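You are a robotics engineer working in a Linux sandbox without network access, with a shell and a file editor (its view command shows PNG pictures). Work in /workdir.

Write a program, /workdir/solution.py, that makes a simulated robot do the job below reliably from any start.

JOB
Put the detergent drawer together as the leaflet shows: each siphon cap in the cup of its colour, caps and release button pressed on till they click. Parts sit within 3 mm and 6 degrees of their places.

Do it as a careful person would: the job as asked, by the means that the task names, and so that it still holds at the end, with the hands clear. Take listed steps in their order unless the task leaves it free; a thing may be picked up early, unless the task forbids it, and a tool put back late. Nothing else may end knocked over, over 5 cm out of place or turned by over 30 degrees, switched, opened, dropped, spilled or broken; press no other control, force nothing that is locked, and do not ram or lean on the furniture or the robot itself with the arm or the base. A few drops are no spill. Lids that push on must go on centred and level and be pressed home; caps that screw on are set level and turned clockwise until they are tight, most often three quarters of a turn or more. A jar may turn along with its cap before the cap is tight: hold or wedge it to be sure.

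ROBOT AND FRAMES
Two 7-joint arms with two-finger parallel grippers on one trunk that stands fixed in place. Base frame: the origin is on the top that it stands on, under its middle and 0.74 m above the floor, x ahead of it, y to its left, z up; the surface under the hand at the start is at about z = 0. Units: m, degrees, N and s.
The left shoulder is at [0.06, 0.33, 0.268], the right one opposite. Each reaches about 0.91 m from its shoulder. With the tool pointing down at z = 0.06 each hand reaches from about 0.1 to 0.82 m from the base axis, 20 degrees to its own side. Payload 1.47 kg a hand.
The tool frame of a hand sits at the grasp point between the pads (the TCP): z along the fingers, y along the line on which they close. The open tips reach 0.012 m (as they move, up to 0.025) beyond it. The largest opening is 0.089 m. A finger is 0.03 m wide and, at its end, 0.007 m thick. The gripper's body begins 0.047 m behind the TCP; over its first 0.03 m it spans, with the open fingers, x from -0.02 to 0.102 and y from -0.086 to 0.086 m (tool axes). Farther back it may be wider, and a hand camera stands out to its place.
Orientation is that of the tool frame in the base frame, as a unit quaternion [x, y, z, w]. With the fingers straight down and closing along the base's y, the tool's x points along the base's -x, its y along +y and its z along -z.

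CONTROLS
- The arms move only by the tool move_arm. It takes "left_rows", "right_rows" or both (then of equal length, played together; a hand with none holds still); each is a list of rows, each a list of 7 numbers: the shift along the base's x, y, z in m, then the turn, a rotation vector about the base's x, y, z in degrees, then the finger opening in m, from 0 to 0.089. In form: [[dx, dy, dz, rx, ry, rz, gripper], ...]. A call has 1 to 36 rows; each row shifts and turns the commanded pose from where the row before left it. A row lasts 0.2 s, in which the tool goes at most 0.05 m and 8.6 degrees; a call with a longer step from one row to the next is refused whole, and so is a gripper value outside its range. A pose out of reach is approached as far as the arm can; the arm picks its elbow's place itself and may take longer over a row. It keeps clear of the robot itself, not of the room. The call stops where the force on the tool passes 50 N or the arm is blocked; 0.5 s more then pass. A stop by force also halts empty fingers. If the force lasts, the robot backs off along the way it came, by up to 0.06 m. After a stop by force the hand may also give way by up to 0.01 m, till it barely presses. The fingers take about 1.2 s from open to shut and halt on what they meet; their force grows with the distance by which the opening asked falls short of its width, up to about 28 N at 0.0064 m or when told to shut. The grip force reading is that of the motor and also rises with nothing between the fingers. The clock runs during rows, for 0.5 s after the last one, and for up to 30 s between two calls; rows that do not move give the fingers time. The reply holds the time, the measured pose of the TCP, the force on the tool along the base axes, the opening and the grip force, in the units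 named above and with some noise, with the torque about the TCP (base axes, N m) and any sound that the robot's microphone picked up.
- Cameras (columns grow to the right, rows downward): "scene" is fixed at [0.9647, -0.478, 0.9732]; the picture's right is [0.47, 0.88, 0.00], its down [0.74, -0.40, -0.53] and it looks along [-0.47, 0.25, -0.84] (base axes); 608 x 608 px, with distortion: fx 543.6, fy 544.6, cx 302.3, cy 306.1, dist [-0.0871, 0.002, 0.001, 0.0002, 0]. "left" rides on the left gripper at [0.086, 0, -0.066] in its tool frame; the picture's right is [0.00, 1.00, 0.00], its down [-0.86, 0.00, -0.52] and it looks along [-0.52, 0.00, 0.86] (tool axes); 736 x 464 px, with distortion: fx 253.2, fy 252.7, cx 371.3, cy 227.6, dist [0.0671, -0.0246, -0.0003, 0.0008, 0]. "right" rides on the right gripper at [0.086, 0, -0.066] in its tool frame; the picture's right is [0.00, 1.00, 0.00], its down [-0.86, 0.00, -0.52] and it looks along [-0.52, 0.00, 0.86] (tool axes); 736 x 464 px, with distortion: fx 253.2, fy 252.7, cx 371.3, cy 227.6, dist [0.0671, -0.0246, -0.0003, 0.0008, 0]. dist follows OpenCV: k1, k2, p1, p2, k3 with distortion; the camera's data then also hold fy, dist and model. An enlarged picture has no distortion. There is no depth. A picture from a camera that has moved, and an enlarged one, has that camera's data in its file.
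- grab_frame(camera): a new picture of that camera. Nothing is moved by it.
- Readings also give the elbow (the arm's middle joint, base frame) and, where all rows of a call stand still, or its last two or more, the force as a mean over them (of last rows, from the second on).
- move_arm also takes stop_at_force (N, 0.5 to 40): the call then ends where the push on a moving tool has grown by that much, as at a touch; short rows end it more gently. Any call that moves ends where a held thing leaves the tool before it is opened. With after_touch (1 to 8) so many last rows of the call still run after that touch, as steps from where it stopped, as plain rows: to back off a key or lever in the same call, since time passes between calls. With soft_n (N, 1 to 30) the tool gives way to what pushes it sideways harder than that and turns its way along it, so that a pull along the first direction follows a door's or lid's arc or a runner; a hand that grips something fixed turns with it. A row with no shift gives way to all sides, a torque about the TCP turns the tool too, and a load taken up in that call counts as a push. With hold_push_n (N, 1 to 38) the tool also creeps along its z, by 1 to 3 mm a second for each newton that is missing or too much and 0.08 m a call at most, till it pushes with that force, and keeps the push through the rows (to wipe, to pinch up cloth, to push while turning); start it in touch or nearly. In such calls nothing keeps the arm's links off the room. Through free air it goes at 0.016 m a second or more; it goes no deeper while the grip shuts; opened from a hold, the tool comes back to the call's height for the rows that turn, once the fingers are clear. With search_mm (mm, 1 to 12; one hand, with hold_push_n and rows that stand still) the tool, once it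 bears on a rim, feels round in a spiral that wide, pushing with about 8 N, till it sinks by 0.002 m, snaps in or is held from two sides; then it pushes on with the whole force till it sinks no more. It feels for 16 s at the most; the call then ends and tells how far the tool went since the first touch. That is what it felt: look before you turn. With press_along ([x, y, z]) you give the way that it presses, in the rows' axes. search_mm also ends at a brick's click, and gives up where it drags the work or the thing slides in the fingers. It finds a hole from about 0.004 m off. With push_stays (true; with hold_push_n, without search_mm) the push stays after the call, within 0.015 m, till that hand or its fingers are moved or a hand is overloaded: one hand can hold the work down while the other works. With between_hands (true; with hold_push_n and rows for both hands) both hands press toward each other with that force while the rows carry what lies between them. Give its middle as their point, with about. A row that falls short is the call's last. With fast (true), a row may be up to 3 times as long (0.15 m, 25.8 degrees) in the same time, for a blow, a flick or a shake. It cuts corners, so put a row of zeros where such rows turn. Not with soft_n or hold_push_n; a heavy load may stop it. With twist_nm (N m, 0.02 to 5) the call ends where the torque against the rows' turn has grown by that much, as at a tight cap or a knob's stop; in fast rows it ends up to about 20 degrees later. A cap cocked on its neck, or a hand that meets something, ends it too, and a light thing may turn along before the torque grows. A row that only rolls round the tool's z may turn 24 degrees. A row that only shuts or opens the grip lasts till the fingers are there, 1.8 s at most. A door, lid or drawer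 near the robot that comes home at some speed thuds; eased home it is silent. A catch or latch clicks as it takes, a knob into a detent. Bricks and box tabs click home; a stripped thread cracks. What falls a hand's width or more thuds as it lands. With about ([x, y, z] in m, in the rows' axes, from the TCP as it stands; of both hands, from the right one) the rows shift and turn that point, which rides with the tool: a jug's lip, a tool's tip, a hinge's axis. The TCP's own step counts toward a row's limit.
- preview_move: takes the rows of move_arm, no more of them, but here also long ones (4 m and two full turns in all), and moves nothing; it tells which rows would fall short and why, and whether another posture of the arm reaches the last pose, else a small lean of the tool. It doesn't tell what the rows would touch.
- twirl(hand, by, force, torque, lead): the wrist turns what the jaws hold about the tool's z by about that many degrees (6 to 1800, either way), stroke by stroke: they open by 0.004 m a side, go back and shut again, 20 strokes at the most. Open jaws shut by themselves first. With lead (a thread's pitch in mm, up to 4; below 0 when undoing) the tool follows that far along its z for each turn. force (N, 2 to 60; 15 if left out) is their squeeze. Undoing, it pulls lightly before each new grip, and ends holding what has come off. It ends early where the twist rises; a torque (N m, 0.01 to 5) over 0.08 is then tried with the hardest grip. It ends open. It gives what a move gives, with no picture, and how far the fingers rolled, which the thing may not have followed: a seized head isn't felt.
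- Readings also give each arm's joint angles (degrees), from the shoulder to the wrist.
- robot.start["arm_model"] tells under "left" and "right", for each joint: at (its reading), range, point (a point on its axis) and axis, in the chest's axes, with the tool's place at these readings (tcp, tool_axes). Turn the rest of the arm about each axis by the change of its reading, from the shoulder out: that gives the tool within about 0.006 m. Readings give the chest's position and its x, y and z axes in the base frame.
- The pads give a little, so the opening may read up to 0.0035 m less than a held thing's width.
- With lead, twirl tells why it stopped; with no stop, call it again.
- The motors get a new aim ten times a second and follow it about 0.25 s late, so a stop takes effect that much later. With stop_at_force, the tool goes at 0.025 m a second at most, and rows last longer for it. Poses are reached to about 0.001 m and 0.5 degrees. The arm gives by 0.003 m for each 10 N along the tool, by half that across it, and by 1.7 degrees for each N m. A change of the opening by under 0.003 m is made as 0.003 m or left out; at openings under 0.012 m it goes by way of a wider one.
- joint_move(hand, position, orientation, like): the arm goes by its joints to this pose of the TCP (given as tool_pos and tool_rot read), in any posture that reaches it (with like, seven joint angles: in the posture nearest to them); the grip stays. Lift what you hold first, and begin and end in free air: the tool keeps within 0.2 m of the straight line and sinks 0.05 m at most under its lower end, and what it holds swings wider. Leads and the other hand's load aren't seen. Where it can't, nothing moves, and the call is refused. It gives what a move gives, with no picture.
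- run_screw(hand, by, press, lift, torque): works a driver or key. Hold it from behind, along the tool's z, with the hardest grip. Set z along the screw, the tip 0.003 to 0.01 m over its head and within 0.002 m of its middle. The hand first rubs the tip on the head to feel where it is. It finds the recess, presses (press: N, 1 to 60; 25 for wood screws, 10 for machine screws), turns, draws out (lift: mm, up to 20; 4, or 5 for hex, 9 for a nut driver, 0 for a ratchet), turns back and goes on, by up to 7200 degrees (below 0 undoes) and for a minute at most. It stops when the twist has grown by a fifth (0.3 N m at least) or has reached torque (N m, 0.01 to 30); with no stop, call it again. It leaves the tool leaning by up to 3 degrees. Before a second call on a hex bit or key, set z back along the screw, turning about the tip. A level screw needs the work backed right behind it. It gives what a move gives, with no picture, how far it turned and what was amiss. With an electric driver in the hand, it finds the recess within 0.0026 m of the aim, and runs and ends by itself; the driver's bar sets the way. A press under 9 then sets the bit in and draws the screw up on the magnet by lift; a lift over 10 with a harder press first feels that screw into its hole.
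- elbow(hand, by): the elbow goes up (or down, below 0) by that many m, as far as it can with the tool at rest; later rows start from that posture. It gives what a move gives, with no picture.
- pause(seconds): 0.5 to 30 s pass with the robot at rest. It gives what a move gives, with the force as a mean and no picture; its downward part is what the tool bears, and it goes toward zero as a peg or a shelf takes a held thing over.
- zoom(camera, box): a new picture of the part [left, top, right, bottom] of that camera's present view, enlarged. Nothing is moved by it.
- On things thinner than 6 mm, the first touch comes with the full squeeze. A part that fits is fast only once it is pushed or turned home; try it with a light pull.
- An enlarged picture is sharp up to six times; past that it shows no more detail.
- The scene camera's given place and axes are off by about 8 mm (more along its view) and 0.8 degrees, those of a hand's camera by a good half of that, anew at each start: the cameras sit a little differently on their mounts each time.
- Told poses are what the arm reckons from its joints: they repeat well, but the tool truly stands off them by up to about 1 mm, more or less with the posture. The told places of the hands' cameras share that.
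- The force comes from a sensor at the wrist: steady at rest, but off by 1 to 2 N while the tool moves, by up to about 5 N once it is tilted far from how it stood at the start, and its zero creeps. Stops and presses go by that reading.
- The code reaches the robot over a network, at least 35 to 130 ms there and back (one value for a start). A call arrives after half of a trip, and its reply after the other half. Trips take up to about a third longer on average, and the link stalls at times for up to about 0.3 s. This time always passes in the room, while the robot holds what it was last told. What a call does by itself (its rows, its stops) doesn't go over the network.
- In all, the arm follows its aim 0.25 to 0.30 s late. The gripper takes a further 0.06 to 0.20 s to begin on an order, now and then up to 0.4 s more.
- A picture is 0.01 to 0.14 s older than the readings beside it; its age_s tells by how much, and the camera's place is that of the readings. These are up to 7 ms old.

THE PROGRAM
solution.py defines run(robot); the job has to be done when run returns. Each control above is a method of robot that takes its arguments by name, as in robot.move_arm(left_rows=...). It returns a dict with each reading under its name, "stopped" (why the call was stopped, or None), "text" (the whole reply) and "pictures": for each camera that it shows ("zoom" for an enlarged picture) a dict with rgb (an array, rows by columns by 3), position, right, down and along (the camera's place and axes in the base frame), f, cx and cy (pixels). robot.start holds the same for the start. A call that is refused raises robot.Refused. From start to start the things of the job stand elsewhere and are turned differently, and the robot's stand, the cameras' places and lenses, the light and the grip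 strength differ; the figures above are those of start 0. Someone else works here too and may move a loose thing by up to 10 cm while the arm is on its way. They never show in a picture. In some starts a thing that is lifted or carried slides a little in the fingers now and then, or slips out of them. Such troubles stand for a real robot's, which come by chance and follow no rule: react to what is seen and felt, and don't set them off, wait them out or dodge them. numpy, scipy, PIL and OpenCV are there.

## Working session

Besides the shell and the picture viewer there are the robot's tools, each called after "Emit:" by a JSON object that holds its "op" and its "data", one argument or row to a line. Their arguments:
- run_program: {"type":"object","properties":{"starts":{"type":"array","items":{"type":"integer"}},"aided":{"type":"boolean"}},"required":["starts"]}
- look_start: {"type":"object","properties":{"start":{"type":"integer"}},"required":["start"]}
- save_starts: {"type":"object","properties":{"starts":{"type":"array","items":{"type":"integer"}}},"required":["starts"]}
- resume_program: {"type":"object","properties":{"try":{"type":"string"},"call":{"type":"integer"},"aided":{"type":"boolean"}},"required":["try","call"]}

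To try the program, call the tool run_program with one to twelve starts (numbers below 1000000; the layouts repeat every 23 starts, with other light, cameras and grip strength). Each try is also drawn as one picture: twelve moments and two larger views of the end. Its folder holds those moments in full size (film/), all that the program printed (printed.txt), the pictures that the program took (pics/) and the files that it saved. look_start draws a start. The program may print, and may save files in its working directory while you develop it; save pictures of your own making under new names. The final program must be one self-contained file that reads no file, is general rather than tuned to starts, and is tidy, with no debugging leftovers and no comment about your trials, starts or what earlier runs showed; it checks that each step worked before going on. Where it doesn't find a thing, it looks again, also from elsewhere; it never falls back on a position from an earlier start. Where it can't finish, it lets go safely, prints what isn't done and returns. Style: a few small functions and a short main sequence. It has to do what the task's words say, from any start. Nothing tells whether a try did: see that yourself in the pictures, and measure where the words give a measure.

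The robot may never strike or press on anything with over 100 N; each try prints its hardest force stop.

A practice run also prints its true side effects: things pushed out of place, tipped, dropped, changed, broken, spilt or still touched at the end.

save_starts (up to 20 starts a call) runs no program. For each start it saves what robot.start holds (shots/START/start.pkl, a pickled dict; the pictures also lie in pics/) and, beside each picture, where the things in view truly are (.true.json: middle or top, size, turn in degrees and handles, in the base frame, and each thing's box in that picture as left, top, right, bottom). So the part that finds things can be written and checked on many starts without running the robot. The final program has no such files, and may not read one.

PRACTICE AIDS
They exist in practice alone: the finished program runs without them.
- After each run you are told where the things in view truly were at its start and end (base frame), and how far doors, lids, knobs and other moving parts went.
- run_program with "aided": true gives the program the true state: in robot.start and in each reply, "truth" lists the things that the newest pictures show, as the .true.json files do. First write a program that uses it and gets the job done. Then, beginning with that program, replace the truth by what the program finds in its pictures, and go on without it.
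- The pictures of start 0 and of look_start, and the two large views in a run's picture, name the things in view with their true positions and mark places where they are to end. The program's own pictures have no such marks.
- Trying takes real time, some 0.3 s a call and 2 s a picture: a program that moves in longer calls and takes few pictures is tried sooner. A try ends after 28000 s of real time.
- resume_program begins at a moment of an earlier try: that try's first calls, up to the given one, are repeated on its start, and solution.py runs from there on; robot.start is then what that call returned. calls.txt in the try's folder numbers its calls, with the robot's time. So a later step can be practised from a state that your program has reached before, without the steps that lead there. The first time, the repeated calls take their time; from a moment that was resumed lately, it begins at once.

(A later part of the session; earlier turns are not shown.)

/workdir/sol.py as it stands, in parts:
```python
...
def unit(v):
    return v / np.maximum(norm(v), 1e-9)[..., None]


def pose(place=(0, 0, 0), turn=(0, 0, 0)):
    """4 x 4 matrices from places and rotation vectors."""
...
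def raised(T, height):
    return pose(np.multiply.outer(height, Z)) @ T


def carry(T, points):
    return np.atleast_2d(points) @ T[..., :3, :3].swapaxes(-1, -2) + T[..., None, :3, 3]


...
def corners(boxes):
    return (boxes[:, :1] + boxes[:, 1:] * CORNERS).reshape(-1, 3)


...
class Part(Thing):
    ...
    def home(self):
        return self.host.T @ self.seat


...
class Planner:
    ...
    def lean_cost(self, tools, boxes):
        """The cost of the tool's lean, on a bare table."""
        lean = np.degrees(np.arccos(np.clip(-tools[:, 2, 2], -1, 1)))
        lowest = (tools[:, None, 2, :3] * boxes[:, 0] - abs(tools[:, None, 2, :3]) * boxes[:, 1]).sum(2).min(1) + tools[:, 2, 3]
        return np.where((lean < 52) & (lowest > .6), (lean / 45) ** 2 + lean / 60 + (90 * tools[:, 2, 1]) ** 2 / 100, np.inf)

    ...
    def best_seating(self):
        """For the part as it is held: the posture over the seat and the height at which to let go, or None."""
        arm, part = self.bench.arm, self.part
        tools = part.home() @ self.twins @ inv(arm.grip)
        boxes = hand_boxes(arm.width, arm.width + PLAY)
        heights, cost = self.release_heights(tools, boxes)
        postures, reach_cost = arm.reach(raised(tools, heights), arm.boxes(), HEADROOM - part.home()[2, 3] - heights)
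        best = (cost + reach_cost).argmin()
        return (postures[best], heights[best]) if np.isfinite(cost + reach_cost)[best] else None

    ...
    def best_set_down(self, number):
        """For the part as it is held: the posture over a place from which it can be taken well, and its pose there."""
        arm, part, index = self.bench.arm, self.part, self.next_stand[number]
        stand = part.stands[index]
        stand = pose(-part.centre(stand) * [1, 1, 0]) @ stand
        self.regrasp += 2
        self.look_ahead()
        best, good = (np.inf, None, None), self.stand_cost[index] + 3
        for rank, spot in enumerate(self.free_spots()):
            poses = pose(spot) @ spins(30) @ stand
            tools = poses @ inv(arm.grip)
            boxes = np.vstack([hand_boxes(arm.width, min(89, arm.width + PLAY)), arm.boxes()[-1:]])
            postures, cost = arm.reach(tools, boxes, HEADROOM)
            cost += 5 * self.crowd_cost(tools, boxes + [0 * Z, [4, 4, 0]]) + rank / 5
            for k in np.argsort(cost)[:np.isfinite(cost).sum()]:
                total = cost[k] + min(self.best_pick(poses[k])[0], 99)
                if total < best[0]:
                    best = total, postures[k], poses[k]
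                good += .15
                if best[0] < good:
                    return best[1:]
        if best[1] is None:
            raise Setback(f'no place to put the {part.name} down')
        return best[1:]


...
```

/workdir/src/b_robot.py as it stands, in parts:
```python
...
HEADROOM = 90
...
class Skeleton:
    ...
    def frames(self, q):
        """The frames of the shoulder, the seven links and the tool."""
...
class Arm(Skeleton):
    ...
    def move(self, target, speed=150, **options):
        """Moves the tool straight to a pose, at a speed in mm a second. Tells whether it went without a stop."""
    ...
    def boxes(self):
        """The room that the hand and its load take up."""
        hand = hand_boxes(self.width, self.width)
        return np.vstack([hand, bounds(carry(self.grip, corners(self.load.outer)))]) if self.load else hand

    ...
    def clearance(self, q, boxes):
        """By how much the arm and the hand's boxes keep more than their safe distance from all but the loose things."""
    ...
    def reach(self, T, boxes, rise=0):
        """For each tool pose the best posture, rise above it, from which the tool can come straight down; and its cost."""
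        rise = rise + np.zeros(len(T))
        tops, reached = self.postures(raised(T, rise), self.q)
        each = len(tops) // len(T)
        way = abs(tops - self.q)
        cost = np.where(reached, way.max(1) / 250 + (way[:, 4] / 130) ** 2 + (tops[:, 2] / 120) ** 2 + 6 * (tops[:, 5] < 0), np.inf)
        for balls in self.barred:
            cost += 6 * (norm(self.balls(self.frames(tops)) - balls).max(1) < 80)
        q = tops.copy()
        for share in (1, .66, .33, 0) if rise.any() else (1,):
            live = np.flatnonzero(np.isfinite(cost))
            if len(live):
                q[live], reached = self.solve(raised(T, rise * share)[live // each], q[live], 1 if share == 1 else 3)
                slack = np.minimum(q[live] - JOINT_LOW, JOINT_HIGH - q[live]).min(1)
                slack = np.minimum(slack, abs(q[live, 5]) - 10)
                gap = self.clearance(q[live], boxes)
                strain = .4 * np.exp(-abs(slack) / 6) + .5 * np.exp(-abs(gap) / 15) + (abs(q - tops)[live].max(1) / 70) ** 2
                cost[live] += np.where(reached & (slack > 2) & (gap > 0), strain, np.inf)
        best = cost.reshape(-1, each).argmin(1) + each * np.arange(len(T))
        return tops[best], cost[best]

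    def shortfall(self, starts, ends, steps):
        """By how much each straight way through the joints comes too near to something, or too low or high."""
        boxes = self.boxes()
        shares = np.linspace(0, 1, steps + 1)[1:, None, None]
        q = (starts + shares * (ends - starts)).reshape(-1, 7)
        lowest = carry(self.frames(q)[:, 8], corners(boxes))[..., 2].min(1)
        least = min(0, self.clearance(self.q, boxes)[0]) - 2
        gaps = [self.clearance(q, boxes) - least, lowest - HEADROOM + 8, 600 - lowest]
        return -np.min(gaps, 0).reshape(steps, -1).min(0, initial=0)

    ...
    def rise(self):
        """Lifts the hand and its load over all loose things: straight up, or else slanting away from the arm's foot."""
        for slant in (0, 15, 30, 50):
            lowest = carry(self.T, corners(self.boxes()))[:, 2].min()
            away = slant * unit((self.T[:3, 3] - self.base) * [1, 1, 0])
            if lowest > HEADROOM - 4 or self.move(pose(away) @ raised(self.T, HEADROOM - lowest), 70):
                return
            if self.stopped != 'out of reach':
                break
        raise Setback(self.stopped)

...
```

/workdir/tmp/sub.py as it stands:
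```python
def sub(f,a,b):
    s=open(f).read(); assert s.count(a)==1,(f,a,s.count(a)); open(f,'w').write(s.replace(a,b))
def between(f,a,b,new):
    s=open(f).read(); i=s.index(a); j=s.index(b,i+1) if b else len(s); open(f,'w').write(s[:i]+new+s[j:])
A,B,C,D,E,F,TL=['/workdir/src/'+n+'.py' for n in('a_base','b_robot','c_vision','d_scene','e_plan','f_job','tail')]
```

```bash
cd /workdir && cat src/a_base.py
```

```text
"""Puts the detergent drawer together as its leaflet shows. Lengths are in mm, angles in degrees.

Each part is found by fitting a model of its edges to the hand camera's pictures. A grasp is planned that suits
both where the part lies and where it belongs, with a set-down between if need be. The part is lined up in the
hand against the drawer, lowered by feel, and checked by sight.
"""
import contextlib
import itertools
import time
from collections import namedtuple

import cv2
import numpy as np
from scipy.optimize import least_squares
from scipy.spatial import ConvexHull
from scipy.spatial.transform import Rotation

# ---------------------------------------------------------------- geometry

X, Y, Z = np.eye(3)
CORNERS = np.array(list(itertools.product((-1, 1), repeat=3)))
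inv = np.linalg.inv
chance = np.random.default_rng(0)


class Setback(Exception):
    """A step did not work."""


class OutOfReach(Setback):
    """The working arm cannot take a part where it lies."""


def norm(v):
    return np.sqrt((v * v).sum(-1))


def unit(v):
    return v / np.maximum(norm(v), 1e-9)[..., None]


def pose(place=(0, 0, 0), turn=(0, 0, 0)):
    """4 x 4 matrices from places and rotation vectors."""
    place, turn = np.broadcast_arrays(np.asarray(place, float), np.asarray(turn, float))
    T = np.zeros(place.shape[:-1] + (4, 4))
    T[..., :3, :3] = Rotation.from_rotvec(np.radians(turn).reshape(-1, 3)).as_matrix().reshape(place.shape + (3,))
    T[..., :3, 3], T[..., 3, 3] = place, 1
    return T


def spins(step, axis=Z):
    return pose(turn=np.arange(0, 360, step)[:, None] * axis)


def raised(T, height):
    return pose(np.multiply.outer(height, Z)) @ T


def carry(T, points):
    return np.atleast_2d(points) @ T[..., :3, :3].swapaxes(-1, -2) + T[..., None, :3, 3]


def difference(A, B):
    """The shift and the turn, in the base's axes, that take pose A to pose B."""
    R = B[..., :3, :3] @ A[..., :3, :3].swapaxes(-1, -2)
    turn = np.degrees(Rotation.from_matrix(R.reshape(-1, 3, 3)).as_rotvec()).reshape(R.shape[:-1])
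    return B[..., :3, 3] - A[..., :3, 3], turn


def moved(T, shift, turn, about):
    """Pose T turned about a point and shifted, in the base's axes."""
    return pose(about + shift, turn) @ pose(-about) @ T


def as_boxes(rows):
    """Rows of (x0, x1, y0, y1, z0, z1) as rows of (middle, half size)."""
    ends = np.array([row[:6] for row in rows], float).reshape(-1, 3, 2)
    return np.stack([ends.mean(2), np.ptp(ends, axis=2) / 2], 1)


def corners(boxes):
    return (boxes[:, :1] + boxes[:, 1:] * CORNERS).reshape(-1, 3)


def bounds(points):
    return as_boxes([np.c_[points.min(0), points.max(0)].ravel()])


def box_gap(boxes, T, others):
    """How far the boxes, placed by each pose T, stay from the other boxes at least."""
    own = T[:, :3, :3].swapaxes(1, 2)
    crossed = unit(np.cross(own[:, :, None], np.eye(3)).reshape(-1, 9, 3) + 1e-6)
    axes = np.concatenate([own, np.broadcast_to(np.eye(3), own.shape), crossed], 1).swapaxes(1, 2)
    apart = abs((carry(T, boxes[:, 0]) @ axes)[:, :, None] - (others[:, 0] @ axes)[:, None])
    return (apart - (boxes[:, 1] @ abs(own @ axes))[:, :, None] - (others[:, 1] @ abs(axes))[:, None]).max(3).min((1, 2))


def ball_gap(points, radii, boxes):
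    """How far each set of balls stays from the boxes."""
    return np.min([(norm(np.maximum(abs(points - middle) - half, 0)) - radii).min(-1) for middle, half in boxes], 0)


def hidden(points, eye, boxes):
    """Which points have one of the boxes between them and the eye."""
    slope = 1 / (eye - points + 1e-9)[:, None]
    middle, half = (boxes[:, 0] - points[:, None]) * slope, (boxes[:, 1] - .45) * abs(slope)
    enter, leave = (middle - half).max(2), (middle + half).min(2)
    return (enter < leave) & (leave > 0) & (enter < 1)


# ---------------------------------------------------------------- the things

def box_edges(boxes, bevels):
    """Points along the boxes' edges, as rows of (point, stretch of edge, normal, normal, radius, box number)."""
    for number, ((middle, half), bevel) in enumerate(zip(boxes, bevels)):
        for axis, i, j in itertools.product(range(3), (-1, 1), (-1, 1)):
            along, u, v = np.roll(np.eye(3), -axis, 0)
            count = int(np.clip(half[axis] / 2, 1, 25))
            for t in (np.arange(count) + .5) / count * 2 - 1:
                point = middle + (half - bevel) * (t * along + i * u + j * v)
                beside = point + (bevel + .4 * np.array([[1, -1], [-1, 1], [1, 1]])) @ [i * u, j * v]
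                if not (abs(beside[:, None] - boxes[:, 0]) < boxes[:, 1]).all(2).any():
                    yield [*point, *along * 2 * half / count, *i * u, *j * v, bevel, number]


def round_edges(x, y, outline):
    """The same for the rims and flanks of a turned shape, whose outline is a list of (radius, z)."""
    steps = unit(np.diff(outline, axis=0))
    for (radius, z), before, after in zip(outline[1:], steps, steps[1:]):
        if before[0] * after[1] > before[1] * after[0]:
            for out in spins(15)[:, :3, 0]:
                yield [*[x, y, z] + radius * out, *np.cross(Z, out) * radius / 3, *before[1] * out - before[0] * Z,
                       *after[1] * out - after[0] * Z, 0, -1]
    for (radius, low), (upper, high) in zip(outline, outline[1:]):
        if radius == upper:
            for z, i, j in itertools.product(np.arange(low + 1.5, high, 3), (-1, 1), (-1, 1)):
                yield [x, y, z, *3 * Z, *i * X, *j * Y, radius, -2]


class Thing:
    """A shape of bevelled boxes and turned pieces.

    T is its pose when last seen, and its riders move with it. A thing that is astray may lie in any way.
    """

    def __init__(self, name, colour, boxes=(), rounds=(), symmetry=360):
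        self.name, self.colour = name, colour
        self.T, self.known, self.astray, self.riders = None, False, False, []
        self.twins = spins(symmetry)
        shafts = [(x, y, r, low, top) for x, y, outline in rounds
                  for (r, low), (upper, _), (_, top) in zip(outline, outline[1:], outline[2:]) if r == upper and top > low]
        self.boxes, self.cores = (as_boxes([*boxes, *[(x - k * r, x + k * r, y - k * r, y + k * r, low, top)
                                                      for x, y, r, low, top in shafts]]) for k in (1, .7))
        self.solids = [corners(box[None]) for box in self.boxes[:len(boxes)]]
        self.solids += [np.vstack([r * spins(30)[:, :3, 0] + [x, y, z] for z in (low, high)]) for x, y, r, low, high in shafts]
        self.edges = np.array([*box_edges(self.boxes[:len(boxes)], [box[6] for box in boxes]),
                               *[row for shape in rounds for row in round_edges(*shape)]])
        self.outer = bounds(corners(self.boxes))
        self.middle, self.radius = self.outer[0, 0], norm(self.outer[0, 1])
        self.rests = self.stable_rests()

    def stable_rests(self):
        """The different poses in which the thing can stay on a table, upright first."""
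        weight = np.average(self.boxes[:, 0], 0, self.boxes[:, 1].prod(1))
        planes = ConvexHull(corners(self.boxes)).equations
        rests = []
        for *down, offset in sorted(planes.tolist(), key=lambda plane: (round(plane[2], 3), plane[0])):
            rest = pose(-offset * Z, np.degrees(Rotation.align_vectors([-Z], [down])[0].as_rotvec()))
            height = carry(rest, weight)[0, 2]
            foot = weight + height * (np.array(down) + .13 * spins(45)[:, :3, 0] @ rest[:3, :3])
            known = any((self.twins[:, :3, :3] @ down @ -other[2, :3]).max() > .999 for other in rests)
            if (foot @ planes[:, :3].T + planes[:, 3]).max() < .01 and not known:
                rests.append(rest)
        return rests

    def centre(self, T=None):
        return carry(self.T if T is None else T, self.middle)[..., 0, :]

    def seen_at(self, T):
        for rider in self.riders:
            rider.T = T @ inv(self.T) @ rider.T
        self.T, self.known = T, True

    def twin(self, T, near):
        """Of the poses that are the same as T by symmetry, the one most like near."""
        options = T @ self.twins
        return options[(options[:, :3, :3] * near[:3, :3]).sum((1, 2)).argmax()]

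    def flips(self, T):
        """Pose T, and the thing turned end for end in that place."""
        return T @ pose(self.middle, [0 * Z, 180 * X, 180 * Y, 180 * Z][:4 if len(self.twins) == 1 else 2]) @ pose(-self.middle)

    def apart(self, A, B):
        """How far the thing's corners lie apart in two poses."""
        return norm(carry(A - self.twin(B, A), corners(self.outer))).max()

    def edges_facing(self, eyes, rows=slice(None)):
        """For eyes in the thing's frame: its edge points, their normals, which are outline, and which face the eye."""
        points, tangents, first, second = self.edges[rows, :12].reshape(-1, 4, 3).swapaxes(0, 1)
        radius, number = self.edges[rows, 12:].T
        rays = unit(points - eyes)
        facing = (first * rays).sum(-1), (second * rays).sum(-1)
        outline = facing[0] * facing[1] < 0
        across = unit(np.cross(tangents, rays))
        across *= np.sign((across * (first + second)).sum(-1))[..., None]
        normals = np.where(outline[..., None], across, unit(first + second))
        return points + radius[:, None] * normals, normals, outline, outline | (np.maximum(*facing) < -.1) & (number > -2) & (radius < 2)

    def edges_seen(self, T, eye):
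        """At pose T: the edge points that show from the eye, their tangents and normals, and which are outline."""
        eye = carry(inv(T), eye)[0]
        points, normals, outline, shown = self.edges_facing(eye)
        shown &= ~(hidden(points + .2 * normals, eye, self.cores) & (self.edges[:, 13:] != np.arange(len(self.cores)))).any(1)
        return carry(T, points[shown]), self.edges[shown, 3:6] @ T[:3, :3].T, normals[shown] @ T[:3, :3].T, outline[shown]


class Part(Thing):
    """A thing to be fitted.

    seat is its place in the frame of its host, entry how high over the seat it first meets the host, and drop how
    high over the seat it may be let go. Each handle is a closing axis, a box by which the part can be held, and a cost.
    """

    def __init__(self, name, colour, host, seat, entry, drop, handles, clicks=False, **shape):
        super().__init__(name, colour, **shape)
        self.host, self.seat, self.entry, self.drop, self.handles, self.clicks = host, seat, entry, drop, handles, clicks
        self.stands = list(self.rests)

    def home(self):
        return self.host.T @ self.seat


def tray(x, y, height, floor):
    return [(-x, 3 - x, -y, y, 0, height, .5), (x - 3, x, -y, y, 0, height, .5), (3 - x, x - 3, -y, 3 - y, 0, height, .5),
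            (3 - x, x - 3, y - 3, y, 0, height, .5), (3 - x, x - 3, 3 - y, y - 3, 0, floor, .5)]


def post(radius, low, high):
    return [(radius, low), (radius, high - 1), (radius - 1, high)]


def make_drawer():
    boxes = tray(100, 60, 46, 4) + [(x - 1.5, x + 1.5, 9, 57, 4, 16, .5) for x in (54, -6, -90)]
    for s in (-1, 1):
        boxes += [(91 * end, 97 * end, 2.4 * s, 5.4 * s, 4, 46, .5) for end in (-1, 1)]
        boxes += [(40 + 2.4 * s, 40 + 5.4 * s, -57, -51, 4, 46, .5), (40 + 2.4 * s, 40 + 5.4 * s, -51, -8, 4, 14, .5),
                  (-104, -100, 36 * s - 3, 36 * s + 3, 0, 42, .5), (-107, -104, 36 * s - 7, 36 * s + 7, 0, 42, .5)]
    drawer = Thing('drawer', 'white', boxes, [(76, 31, post(9, 4, 26) + post(4, 26, 38) + [(0, 38)])])
    del drawer.rests[1:]
    return drawer


def make_block():
    rails = [(-60, 60, y + 2.4 * s, y + 9 * s, 8, 20, .5) for y in (-22, 22) for s in (-1, 1)]
    return Thing('block', 'table', [(-75, 75, -36, 36, 0, 8, .5), *rails], symmetry=180)


def make_plate(name, colour, drawer, seat, x, height, tab, top):
    boxes = [(-x, x, -2, 2, 0, height, .5), (-tab, tab, -2, 2, height, top, .5)]
    handles = [(0, boxes[1], 0), (1, (-tab, tab, -2, 2, 0, top), 4), (2, (-tab, tab, -2, 2, 0, top), 3)] + [(0, boxes[0], 2)] * (x < 40)
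    part = Part(name, colour, drawer, seat, 42, 12, handles, boxes=boxes, symmetry=180)
    part.rests.insert(0, pose(8 * Z))
    return part


def make_cup(name, colour, drawer, seat, x, stem):
    handles = [(0, (s * x, s * (x - 3), -16, 16, 14, 32), 0) for s in (-1, 1)] + [(1, (stem - 4, stem + 4, -4, 4, 8, 25), 0)]
    handles += [(axis, (-x, x, -26.5, 26.5, 0, 32), 1) for axis in (0, 1)]
    shape = dict(boxes=tray(x, 26.5, 32, 3), rounds=[(stem, 0, post(4, 3, 26) + [(0, 26)])])
    return Part(name, colour, drawer, seat, 56, 9, handles, **shape)


def make_cap(name, colour, host, seat, radius, length, entry):
    outline = [(4.3, 3), (4.3, .9), (5.2, 0), (radius, 0), (radius, length - 1.5), (radius - 1.5, length), (0, length)]
    handles = [(1, (-4, 4, -radius, radius, length - 20, length - 1.5), 0), (1, (-4, 4, -radius, radius, 0, 20), 3),
               (2, (-6, 6, -6, 6, 0, length), 4)]
    return Part(name, colour, host, seat, entry, 9, handles, clicks=True, rounds=[(0, 0, outline)], symmetry=1)


def make_cover(drawer):
    boxes = [(-70, 70, -26.5, 26.5, 0, 4, 0), (1, 7, -18, 18, 4, 18, 1.3)]
    holes = [(x, 0, [(r + 1, 4), (r, 4), (r, 3)]) for x, r in ((-54, 8.7), (-22, 14.8), (28, 11.8), (55, 8.7))]
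    handles = [(0, boxes[1], 0), (1, boxes[1], 3)] + [(1, (x - 20, x + 20, -26.5, 26.5, 0, 4), 3) for x in (-50, 0, 50)]
    return Part('cover', 'white', drawer, pose([-18, 29.5, 36]), 24, 6, handles, boxes=boxes, rounds=holes)


def make_front(drawer):
    boxes = [(-12, 0, -70, 70, 0, 58, 2.5), (-19, -12, -40, 40, 42, 50, 1)]
    for y in (-36, 36):
        boxes += [(0, 7, y + 3.6 * s, y + 10.4 * s, 0, 42, 0) for s in (-1, 1)] + [(0, 7, y - 10.4, y + 10.4, 42, 45, 0)]
    handles = [(0, (-19, 0, -16, 16, 42, 50), 0)] + [(0, (-12, 0, y - 16, y + 16, 40, 56), 0) for y in (-52, 0, 52)]
    handles += [(1, boxes[1], 2), (2, (-10, -2, -16, 16, 0, 58), 2)] + [(1, (0, 7, y - 10.4, y + 10.4, 15, 45), 2) for y in (-36, 36)]
    return Part('front', 'white', drawer, pose([-107.4, 0, .5]), 46, 8, handles, boxes=boxes)


def make_parts(drawer):
    """The parts in the leaflet's order."""
    blue = make_cup('blue cup', 'blue', drawer, pose([-48, 29.5, 4]), 40, -24)
    green = make_cup('green cup', 'green', drawer, pose([24, 29.5, 4]), 28, 13)
    return [make_plate('divider', 'white', drawer, pose([0, 0, 4]), 96.5, 42, 16, 56),
            make_plate('flap', 'orange', drawer, pose([40, -29.5, 4], 90 * Z), 27, 38, 12, 54),
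            blue, green,
            make_cap('blue cap', 'blue', blue, pose([-24, 0, 4]), 8, 44, 22),
            make_cap('green cap', 'green', green, pose([13, 0, 4]), 8, 44, 22),
            make_cover(drawer),
            make_cap('button', 'red', drawer, pose([76, 31, 26]), 9, 26, 13),
            make_front(drawer)]
```

```bash
cd /workdir && cat > tmp/e.py <<'EOF'
from sub import *
sub(A,'''def box_gap(boxes, T, others):''','''def lowest(T, boxes):
    return carry(T, corners(boxes))[..., 2].min(-1)


def box_gap(boxes, T, others):''')
sub(B,'''        """For each tool pose the best posture, rise above it, from which the tool can come straight down; and its cost."""
        rise = rise + np.zeros(len(T))
''','''        """For each tool pose the best posture, at least rise above it, from which the tool can come straight down; and its cost."""
        rise = np.maximum(rise, HEADROOM - lowest(T, boxes))
''')
sub(B,'''        lowest = carry(self.frames(q)[:, 8], corners(boxes))[..., 2].min(1)
        least = min(0, self.clearance(self.q, boxes)[0]) - 2
        gaps = [self.clearance(q, boxes) - least, lowest - HEADROOM + 8, 600 - lowest]
''','''        height = lowest(self.frames(q)[:, 8], boxes)
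        least = min(0, self.clearance(self.q, boxes)[0]) - 2
        gaps = [self.clearance(q, boxes) - least, height - HEADROOM + 15, 600 - height]
''')
sub(B,'''            lowest = carry(self.T, corners(self.boxes()))[:, 2].min()
            away = slant * unit((self.T[:3, 3] - self.base) * [1, 1, 0])
            if lowest > HEADROOM - 4 or self.move(pose(away) @ raised(self.T, HEADROOM - lowest), 70):
''','''            height = HEADROOM - lowest(self.T, self.boxes())
            away = slant * unit((self.T[:3, 3] - self.base) * [1, 1, 0])
            if height < 4 or self.move(pose(away) @ raised(self.T, height), 70):
''')
sub(E,'''        lowest = (tools[:, None, 2, :3] * boxes[:, 0] - abs(tools[:, None, 2, :3]) * boxes[:, 1]).sum(2).min(1) + tools[:, 2, 3]
        return np.where((lean < 52) & (lowest > .6),''','''        return np.where((lean < 52) & (lowest(tools, boxes) > .6),''')
sub(E,'''arm.reach(raised(tools, heights), arm.boxes(), HEADROOM - part.home()[2, 3] - heights)''','''arm.reach(raised(tools, heights), arm.boxes())''')
sub(E,'''arm.reach(tools, boxes, HEADROOM)''','''arm.reach(tools, boxes)''')
EOF
python3 tmp/e.py && grep -n "lowest" src/*.py && cat build.sh && ./build.sh && cat src/d_scene.py
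```

```text
src/a_base.py:89:def lowest(T, boxes):
src/b_robot.py:208:        rise = np.maximum(rise, HEADROOM - lowest(T, boxes))
src/b_robot.py:233:        height = lowest(self.frames(q)[:, 8], boxes)
src/b_robot.py:290:            height = HEADROOM - lowest(self.T, self.boxes())
src/e_plan.py:42:        return np.where((lean < 52) & (lowest(tools, boxes) > .6), (lean / 45) ** 2 + lean / 60 + (90 * tools[:, 2, 1]) ** 2 / 100, np.inf)
#!/bin/sh
cd /workdir; cat src/[a-z]_*.py > sol.py; cat sol.py src/tail.py > solution.py


# ---------------------------------------------------------------- knowing where things are

class Bench:
    """The table with its things, the arm that works there, and the ways of looking at them."""

    def __init__(self, robot):
        self.robot = robot
        self.arm, self.idle = Arm(robot, 'left'), Arm(robot, 'right')
        self.arm.other, self.idle.other = self.idle, self.arm
        self.drawer, self.block = make_drawer(), make_block()
        self.parts = make_parts(self.drawer)
        self.things = [self.drawer, self.block, *self.parts]
        self.leaflet, self.table, self.overview = None, None, []
        self.scene_box = [0, 0, *robot.start['pictures']['scene']['rgb'].shape[1::-1]]
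        self.spread = np.array([8, 8, 5, 1, 1, 6])

    def others(self, thing):
        return [other for other in self.things if other.known and other is not thing]

    def leaflet_solids(self):
        if self.leaflet is None:
            return []
        return [carry(self.leaflet, np.array([(x, y, z) for x in (-218, 218) for y, z in ((-6, 0), (150, 275), (215, 0))]))]

    def view(self, points=None, arm=None, with_leaflet=False):
        """A hand camera's picture, enlarged to just hold the points."""
        arm = arm or self.arm
        focal, centre, size = arm.lens
        middle, half, within = size / 2, size / 2, np.inf
        if points is not None:
            local = carry(inv(arm.T @ CAMERA @ arm.mount), points)
            pixels = np.clip(1.02 * focal * local[:, :2] / np.maximum(local[:, 2:], 5) + centre, 0, size)
            within = local[:, 2].max()
            half = size / 2 * np.clip(((np.ptp(pixels, axis=0) + 12) / size).max(), 1 / 6, 1)
            middle = np.clip((pixels.min(0) + pixels.max(0)) / 2, half, size - half)
        box = np.clip([middle - half, middle + half], 0, size).ravel().tolist()
        view = View(self.robot.zoom(camera=arm.side, box=box)['pictures']['zoom'], arm.mount, arm.cast)
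        arm.T = view.told @ inv(CAMERA)
        arm.bias = arm.T[:3, 3] - arm.told
        if arm.load:
            arm.load.T = arm.T @ arm.grip
        view.leave_out(arm.solids(.7)[:-3] + arm.other.solids(6) + ([] if with_leaflet else self.leaflet_solids()), within)
        return view

    def view_of(self, *things, margin=6):
        return self.view(np.vstack([carry(thing.T, corners(thing.outer + [0 * Z, [margin] * 3])) for thing in things]), with_leaflet=True)

    def scene_view(self):
        view = View(self.robot.zoom(camera='scene', box=self.scene_box)['pictures']['zoom'], np.eye(4), 0)
        view.leave_out(self.arm.solids(12) + self.idle.solids(12) + self.leaflet_solids())
        view.cast = colour_cast([view])
        return view

    def in_sight(self, tools, postures, spot):
        """Whether the camera, at each tool pose, has a free line to the spot."""
        arm, eyes = self.arm, (tools @ CAMERA)[:, :3, 3]
        line = spot + np.linspace(.1, .8, 8)[:, None] * (eyes - spot)[:, None]
        fixed, own = arm.fixed_balls(), arm.balls(arm.frames(postures))[:, arm.link < 4]
        gaps = [(norm(line[:, :, None] - fixed[:, :3]) - fixed[:, 3]).min((1, 2)),
                (norm(line[:, :, None] - own[:, None]) - arm.radii[arm.link < 4]).min((1, 2)),
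                *[ball_gap(carry(inv(T), line), 0, solid) for T, solid in arm.room]]
        return np.min(gaps, 0) > 20

    def has_view(self, spot):
        arm = self.arm
        x, y, depth = carry(inv(arm.T @ CAMERA), spot)[0]
        ray = (arm.T @ CAMERA)[:3, 3] - spot
        return (abs(x) < .9 * depth and -.65 * depth < y < .1 * depth and norm(ray) < 520 and ray[2] > .7 * norm(ray)
                and self.in_sight(arm.T[None], arm.q, spot)[0])

    def face(self, spot, distance, heading=None):
        """Points the hand at a spot from above; with a heading, so that the camera stands about on that side."""
        leans = np.vstack([pose()[None], *[spins(60) @ pose(turn=lean * X) @ inv(spins(60)) for lean in (20, 40)]])
        tools = (pose(spot) @ leans[:, None] @ spins(45) @ DOWN @ pose(-distance * Z)).reshape(-1, 4, 4)
        postures, cost = self.arm.reach(tools, self.arm.boxes())
        cost += 4 * (1 + tools[:, 2, 2]) + np.where(self.in_sight(tools, postures, spot), 0, 5)
        if heading is not None:
            cost -= 3 * tools[:, :3, 0] @ pose(turn=heading * Z)[:3, 0]
        cost[carry(tools, corners(self.arm.boxes()))[..., 2].min(1) < HEADROOM] = np.inf
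        if np.isinf(cost.min()):
            raise Setback('no view of that place')
        self.arm.travel(postures[cost.argmin()])

    def heading(self):
        return np.degrees(np.arctan2(self.arm.T[1, 0], self.arm.T[0, 0]))

    def survey(self):
        """Looks all round with both hands raised, and finds the leaflet and the side on which the work lies."""
        arms = self.arm, self.idle
        turns = [115 * np.sign(arm.q[6]) * arm.signs[6] * Z for arm in arms]
        views = {arm: [] for arm in arms}
        for step in range(3):
            rows = {}
            for arm, turn in zip(arms, turns):
                rows.update(arm.rows(0 * Z, turn, 5) if step else arm.rows((450 - arm.T[2, 3]) * Z, 0 * Z, 5))
            reply = self.robot.move_arm(**rows)
            for arm in arms:
                arm.read(reply)
            for arm in arms:
                views[arm].append(self.view(arm=arm))
        for arm in arms:
            arm.cast = colour_cast(views[arm])
            for view in views[arm]:
                view.cast = arm.cast
        self.overview = [self.scene_view(), *views[self.arm], *views[self.idle]]
        self.leaflet = find_leaflet(self.overview)
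        for view in self.overview:
            view.leave_out(self.leaflet_solids())
        self.table = find_table(self.overview, self.leaflet)
        self.fence()
        spots = [(*spot, vote) for colour in HUES for spot, vote in likely_spots(self.overview, colour) if self.inside(spot) > 0]
        if sum(y * vote for _, y, _, vote in spots) < 0:
            self.arm, self.idle = self.idle, self.arm
        self.park(np.array(spots))
        return views[self.arm]

    def inside(self, spots):
        """How far the spots lie within the table's edges."""
        frame, ((middle, half),) = self.table
        return (half - abs(carry(inv(frame), spots) - middle))[:, :2].min(1)

    def fence(self):
        """Tells the arms where the leaflet, the wall behind the table and the neighbouring benches are."""
        frame, top = self.table
        (left, *_), (right, back, _) = corners(top)[[0, -1]]
        walls = as_boxes([(-3000, 3000, back - 30, 3000, 0, 3000), (-3000, left - 250, -3000, 3000, 0, 3000),
                          (right + 250, 3000, -3000, 3000, 0, 3000)])
        self.arm.room = self.idle.room = [(self.leaflet @ LEAFLET_LEAN, LEAFLET), (frame, walls)]

    def measure_leaflet(self):
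        """Corrects the leaflet's place from close by."""
        board = Thing('leaflet', 'white', [(-210, 210, 0, 2, 0, 305, 0)])
        self.face(carry(self.leaflet, -40 * Y)[0], 300)
        found = fit([self.view(with_leaflet=True)], board, self.leaflet @ LEAFLET_LEAN, ON_TABLE * [2, 2, 1, 1, 1, .5], self.others(None))
        if found.quality > .6:
            self.leaflet = found.T @ inv(LEAFLET_LEAN)
            self.fence()

    def park(self, spots):
        """Draws the idle arm in over its own foot, turned away from the spots of the work."""
        idle = self.idle
        tools = (pose(idle.base) @ spins(30)[:, None, None] @ pose([[250, 0, 380], [350, 0, 380]])[:, None] @ spins(90) @ DOWN).reshape(-1, 4, 4)
        postures, cost = idle.reach(tools, idle.boxes())
        cost += 2 * np.exp(-abs(idle.clearance(postures, idle.boxes())) / 40) + 2 * (postures[:, 5] < 0)
        balls = np.concatenate([idle.balls(idle.frames(postures))[:, idle.link > 2], tools[:, None, :3, 3]], 1)
        spots = np.vstack([spots, [*self.arm.base / 2, spots[:, 3].mean()]])
        cost += np.exp((400 - norm(balls[:, :, None, :2] - spots[:, :2]).min(1)) / 100) @ spots[:, 3] / spots[:, 3].mean()
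        idle.travel(postures[cost.argmin()])

    def change_arms(self):
        """Parks the working arm and goes on with the other one."""
        self.arm, self.idle = self.idle, self.arm
        self.park(np.array([[*thing.centre(), 1] for thing in self.things if thing.T is not None]))

    def calibrate(self):
        """Finds how the camera truly sits on the hand, from the drawer as it shows from four sides."""
        drawer, arm, start = self.drawer, self.arm, self.heading()
        marks, sightings = corners(drawer.outer), []
        for heading in start + np.arange(1, 5) * 90:
            self.face(drawer.centre(), 170, heading)
            view = self.view_of(drawer, margin=18)
            found = fit([view], drawer, drawer.T, np.array([8, 8, 6, 2, 2, 3]))
            if found.quality < .7:
                drawer.known = False
                raise Setback('the drawer is not where it was')
            sightings.append((view.told, carry(inv(view.T) @ found.T, marks)))

        def errors(x):
            placed = carry(pose(x[6:9], x[9] * Z), marks)
            return np.concatenate([*[(carry(told @ pose(x[:3], x[3:6]), seen) - placed).ravel() for told, seen in sightings],
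                                   x[:3] / 10, x[3:6], x[8:9] * 3])

        x = least_squares(errors, [0] * 6 + [*drawer.T[:2, 3], 0, np.degrees(np.arctan2(drawer.T[1, 0], drawer.T[0, 0]))]).x
        drawer.known = abs(errors(x)[:-7]).max() < 3
        if not drawer.known:
            raise Setback('the views of the drawer disagree')
        arm.mount, self.spread = pose(x[:3], x[3:6]), ON_TABLE
        drawer.seen_at(pose(x[6:9], x[9] * Z))

    def identify(self, things, spot, views):
        """Adds a view of a spot to the views, and tries which of the things lies there and how.

        Returns that thing, if any, and whether its pose is beyond doubt.
        """
        reach = max(thing.radius for thing in things) + 15
        views.append(self.view(spot + CORNERS * [reach, reach, 15] * .8))
        fits = [(found, thing) for thing in things if not thing.astray
                for found in recognise(views, thing, spot, self.spread, self.others(thing))]
        fits += [(fit(views, thing, thing.T, spread, self.others(thing)), thing) for thing in things if thing.known
                 for spread in (2 * UNMOVED, self.spread)]
        best, thing = max(fits, key=lambda entry: entry[0].evidence, default=(None, None))
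        if best is None or best.quality < SEEN:
            return None, False
        thing.seen_at(best.T)
        rivals = [found.evidence for found, other in fits if other is not thing or thing.apart(found.T, best.T) > thing.radius / 3]
        return thing, best.evidence > max(rivals, default=0) + 10

    def explained(self, spot, colour):
        """Whether a patch of colour belongs to a known thing or lies off the table."""
        return self.inside(spot)[0] < 20 or spot[0] < -120 or any(
            ball_gap(carry(inv(thing.T), spot), 0, thing.outer) < 20 for thing in self.others(None) if thing.colour == colour)

    def find(self, things):
        """Finds those of the things that are not known: at their last places, by the overview, then by looking round."""
        for lap in range(3):
            for colour in dict.fromkeys(thing.colour for thing in things):
                last = [thing.centre() * [1, 1, 0] + 18 * Z for thing in things if thing.colour == colour and thing.T is not None and not lap]
                spots = [spot for spot, _ in likely_spots(self.overview, colour) if not self.explained(spot, colour)]
                for spot in (last + spots)[:5 + 2 * lap]:
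                    missing = [thing for thing in things if thing.colour == colour and not thing.known]
                    if missing and not self.explained(spot, colour):
                        try:
                            if lap > 1 or not self.has_view(spot):
                                self.face(spot, 260, self.heading() + 90 if lap > 1 else None)
                            self.identify(missing, spot, [])
                        except Setback:
                            continue
            if all(thing.known for thing in things):
                return
            self.look_round(next(thing for thing in things if not thing.known), lap)
        missing = [thing for thing in things if not thing.known]
        for thing in missing:
            thing.astray = thing.T is not None and thing is not self.drawer
        raise Setback('not found: ' + ', '.join(thing.name for thing in missing))

    def rummage(self, part, spot):
        """Looks from three sides for a part that is astray near a spot. Tells whether it was found."""
        views, reach = [], part.radius + 75
        for heading in self.heading() + np.array([0, 120, 240]):
            self.face(spot, 80 + reach / 2, heading)
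            views.append(self.view(spot + CORNERS * [reach, reach, 15] * .8))
        if norm(self.drawer.centre() - spot) < 150:
            self.track(self.drawer, [UNMOVED, ON_TABLE * .6], views[-1])
        found = unearth(views, part, spot, self.others(part))
        if found.quality > SEEN - .07:
            part.seen_at(found.T)
        return part.known

    def find_stray(self, part):
        """Finds a part that is astray: where it was last, where its colour shows, or in another thing."""
        spots = [part.centre() * [1, 1, 0] + 18 * Z]
        for lap in range(3):
            for spot in spots:
                with contextlib.suppress(Setback):
                    if self.rummage(part, spot):
                        return
            self.look_round(part, lap)
            spots = [spot for spot, _ in likely_spots(self.overview, part.colour) if not self.explained(spot, part.colour)][:2]
            holders = [*carry(self.drawer.T, np.array([[-50, 0, 18], [50, 0, 18]])),
                       *[other.centre() for other in self.others(part)[1:] if other not in self.drawer.riders]]
            spots += sorted(holders, key=lambda spot: norm(spot - part.centre()))[:2 + 2 * lap]
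        raise Setback(f'not found: {part.name}')

    def look_round(self, thing, lap):
        """Takes a new overview, from over the thing's last place at first, and from farther off in later laps."""
        middle = np.append(self.arm.base[:2] / 2 + [280, 0], 0) if thing.T is None else thing.centre() * [1, 1, 0]
        self.overview = []
        for turn in (0, 180):
            heading = self.heading() + turn + 60 * lap
            self.face(middle + (lap > 1) * 150 * pose(turn=heading * Z)[:3, 0], 330, heading)
            self.overview.append(self.view())
        self.overview.append(self.scene_view())

    def look(self, thing):
        """Makes sure of a thing's pose from close by, from other sides too while it is in doubt. Tells whether the hand stayed."""
        views = []
        for turn in (0, 90, 90):
            if turn:
                self.face(thing.centre(), 110, self.heading() + turn)
            seen, sure = self.identify([thing], thing.centre(), views)
            if not seen:
                thing.known = False
                raise Setback(f'the {thing.name} is not where it was')
            if sure:
                break
        return len(views) == 1

    def track(self, thing, spreads, view=None, axes=np.eye(3)):
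        """Corrects a known thing's pose by a picture. Tells whether it was seen there."""
        found = best_fit(view or self.view_of(thing), thing, [(thing.T, spread) for spread in spreads], self.others(thing), axes)
        if found.quality > SEEN:
            thing.seen_at(found.T)
        return found.quality > SEEN

    def track_drawer(self):
        before = self.drawer.T
        if not self.track(self.drawer, [UNMOVED, ON_TABLE * .6]) or self.drawer.apart(before, self.drawer.T) > 8:
            self.drawer.known = False
            raise Setback('the drawer is not where it was')

    def track_load(self, view=None):
        """Measures how the part sits in the fingers. Tells whether it was seen there."""
        arm = self.arm
        seen = self.track(arm.load, GRIPPED, view, arm.T[:3, :3])
        arm.grip = inv(arm.T) @ arm.load.T
        return seen

    def take_stock(self):
        """Gets to know the leaflet, the camera and the places of all things."""
        views = self.survey()
        for _ in range(4):
            self.find([self.drawer])
            try:
                self.calibrate()
                break
            except Setback as setback:
                print(setback)
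        for view in views:
            view.T = view.told @ self.arm.mount
        self.measure_leaflet()
        self.find(self.parts)
        divider, flap = self.parts[:2]
        self.block.seen_at(flap.T @ pose([0, 22 * np.sign(carry(inv(flap.T), divider.centre())[0, 1]), -8]))
        self.overview = []
```

```bash
cd /workdir && cat > tmp/e.py <<'EOF'
from sub import *
sub(D,'''        cost[carry(tools, corners(self.arm.boxes()))[..., 2].min(1) < HEADROOM] = np.inf''','''        cost[lowest(tools, self.arm.boxes()) < HEADROOM] = np.inf''')
EOF
python3 tmp/e.py && ./build.sh && (timeout 500 python3 tmp/p1.py "[0,4]" > tmp/o1.txt 2>&1 & timeout 500 python3 tmp/p1.py "[8,21]" > tmp/o2.txt 2>&1; wait); cut -c1-220 tmp/o1.txt tmp/o2.txt
```

```text
== layout 0 right drawer [ 370.71 -257.2 ] idle [363.11 505.   380.  ] [  15.89  -30.11  -32.67  114.49  -15.72   91.47 -163.55]
  divider    cpu  2.3 t  25 jm2 pick w32 lean15 c2.5 on1.6 | seat h0 lean15 | press [-0. -0. 81.]
  flap       cpu  3.0 t  21 jm2 pick w24 lean15 c2.2 on2.5 | seat h6 lean15 | press [ 0.  0. 79.]
  blue cup   cpu  1.4 t  26 jm2 pick w3 lean0 c1.7 on0.7 | seat h0 lean0 | press [-24.   0.  51.]
  green cup  cpu  1.4 t  25 jm2 pick w8 lean0 c1.9 on1.3 | seat h0 lean0 | press [13.  0. 51.]
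  blue cap   cpu 17.2 t  39 jm6 pick w16 lean45 c1.9 on7.1 | down lean45 [ 525. -375.] | pick w16 lean0 c1.5 on1.0 | seat h0 lean0 | press [ 0.  0. 69.]
  green cap  cpu 20.7 t  56 jm8 pick w16 lean30 c2.1 on15.0 | down lean30 [ 300. -100.] | pick w16 lean45 c1.8 on9.4 | down lean45 [ 300. -100.] | pick w16 lean0 c1.5 on1.2 | seat h0 lean0 | press [ 0.  0. 69.]
  cover      cpu  1.2 t  20 jm2 pick w6 lean0 c1.2 on0.7 | seat h0 lean0 | press [ 4.  0. 43.]
  button     cpu 17.2 t  38 jm6 pick w18 lean45 c3.8 on8.3 | down lean45 [ 450. -475.] | pick w18 lean0 c1.8 on1.9 | seat h3 lean0 | press [ 0.  0. 51.]
  front      cpu  1.9 t  24 jm3 pick w19 lean0 c1.9 on1.8 | seat h6 lean0 | press [-6. -0. 83.]
== layout 4 right drawer [ 272.44 -500.67] idle [-243.11  155.    380.  ] [ 104.11  -30.11   32.67  114.49   15.72   91.47 -106.45]
  divider    cpu  2.2 t  23 jm2 pick w32 lean0 c2.3 on0.7 | seat h0 lean0 | press [ 0. -0. 81.]
  flap       cpu  3.5 t  21 jm2 pick w24 lean0 c2.0 on1.5 | seat h6 lean0 | press [ 0.  0. 79.]
  blue cup   cpu  1.4 t  28 jm2 pick w3 lean0 c1.7 on1.9 | seat h0 lean0 | press [38.  0. 57.]
  green cup  cpu  1.6 t  27 jm2 pick w8 lean0 c1.9 on1.3 | seat h0 lean0 | press [13.  0. 51.]
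  blue cap   cpu 13.4 t  42 jm6 pick w16 lean45 c1.9 on15.2 | down lean45 [ 375. -350.] | pick w16 lean0 c1.5 on8.7 | seat h0 lean0 | press [-0.  0. 69.]
  green cap  cpu 25.1 t  61 jm11 pick w16 lean0 c1.7 on15.3 | down lean0 [ 500. -525.] | pick w16 lean45 c1.8 on9.4 | down lean45 [ 475. -550.] | pick w16 lean0 c1.5 on1.4 | seat h0 lean0 | press [-0.  0. 69.]
  cover      cpu  2.3 t  39 jm5 pick w6 lean30 c1.5 on6.3 | down lean30 [ 500. -550.] | pick w6 lean0 c1.2 on1.4 | seat h0 lean0 | press [ 4.  0. 43.]
  button     cpu 22.7 t  41 jm8 pick w18 lean45 c3.8 on7.8 | down lean45 [150. 125.] | pick w18 lean0 c1.8 on1.4 | seat h3 lean0 | press [ 0. -0. 51.]
  front      cpu 11.4 t  49 jm8 pick w19 lean15 c1.1 on8.0 | down lean15 [175. 200.] | pick w12 lean0 c3.1 on2.4 | seat h3 lean0 | press [ -6. -49.  83.]
== layout 8 right drawer [ 227.11 -476.8 ] idle [-243.11  155.    380.  ] [ 104.11  -30.11   32.67  114.49   15.72   91.47 -106.45]
  divider    cpu  2.1 t  24 jm3 pick w32 lean0 c2.3 on1.3 | seat h0 lean0 | press [ 0. -0. 81.]
  flap       cpu  2.9 t  21 jm2 pick w24 lean0 c2.0 on2.0 | seat h6 lean0 | press [ 0.  0. 79.]
  blue cup   cpu  1.2 t  30 jm4 pick w3 lean0 c1.7 on2.3 | seat h0 lean0 | press [-24.   0.  51.]
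  green cup  cpu  1.3 t  31 jm4 pick w8 lean0 c1.9 on2.6 | seat h0 lean0 | press [26.  0. 57.]
  blue cap   cpu 18.2 t  45 jm10 pick w16 lean45 c1.9 on15.4 | down lean45 [ 375. -625.] | pick w16 lean0 c1.8 on9.0 | seat h3 lean0 | press [ 0.  0. 69.]
  green cap  cpu 16.0 t  44 jm7 pick w16 lean45 c1.9 on8.8 | down lean45 [ 375. -625.] | pick w16 lean0 c1.5 on1.5 | seat h3 lean0 | press [-0.  0. 69.]
  cover      cpu  1.0 t  24 jm2 pick w6 lean0 c1.2 on2.0 | seat h0 lean0 | press [ 4.  0. 43.]
  button     cpu 16.3 t  38 jm6 pick w18 lean45 c3.8 on8.1 | down lean45 [ 400. -300.] | pick w18 lean0 c1.8 on1.2 | seat h3 lean0 | press [ 0. -0. 51.]
  front      cpu  6.9 t  44 jm7 pick w19 lean15 c1.1 on16.1 | down lean15 [225. 125.] | pick w12 lean0 c2.6 on9.5 | seat h6 lean0 | press [-6. 49. 83.]
== layout 21 right drawer [ 253.52 -411.83] idle [276.51 205.   380.  ] [ 20.27 -43.01   5.61 127.48   3.84  95.38 -95.26]
  divider    cpu  2.4 t  23 jm2 pick w32 lean15 c2.2 on1.8 | seat h0 lean15 | press [-0.  0. 81.]
  flap       cpu  3.3 t  21 jm2 pick w24 lean15 c2.2 on3.0 | seat h6 lean15 | press [-0.  0. 79.]
  blue cup   cpu  1.4 t  28 jm2 pick w8 lean0 c2.4 on1.2 | seat h0 lean0 | press [-24.   0.  51.]
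  green cup  cpu  1.4 t  29 jm4 pick w8 lean0 c1.9 on9.9 | seat h0 lean0 | press [13.  0. 51.]
  blue cap   cpu 14.7 t  40 jm6 pick w16 lean45 c1.9 on9.0 | down lean45 [ 350. -600.] | pick w16 lean0 c1.8 on1.4 | seat h0 lean0 | press [ 0.  0. 69.]
  green cap  cpu 21.6 t  63 jm11 pick w16 lean0 c1.7 on22.0 | down lean0 [ 400. -650.] | pick w16 lean45 c1.8 on17.3 | down lean45 [ 400. -650.] | pick w16 lean0 c1.5 on8.6 | seat h0 lean0 | press [ 0. -0. 69.]
  cover      cpu 12.2 t  48 jm11 pick w6 lean30 c1.5 on12.0 | down lean30 [ 425. -625.] | pick w6 lean0 c1.2 on8.7 | seat h0 lean0 | press [ 4.  0. 43.]
  button     cpu 28.7 t  66 jm14 pick w18 lean30 c1.9 on30.8 | down lean30 [ 375. -250.] | pick w18 lean45 c3.7 on18.6 | down lean45 [ 375. -250.] | pick w18 lean0 c1.8 on10.1 | seat h3 lean0 | press [-0. -0. 51.]
  front      cpu  1.4 t  26 jm4 pick w19 lean0 c1.9 on3.3 | seat h6 lean0 | press [-6.  0. 83.]
```

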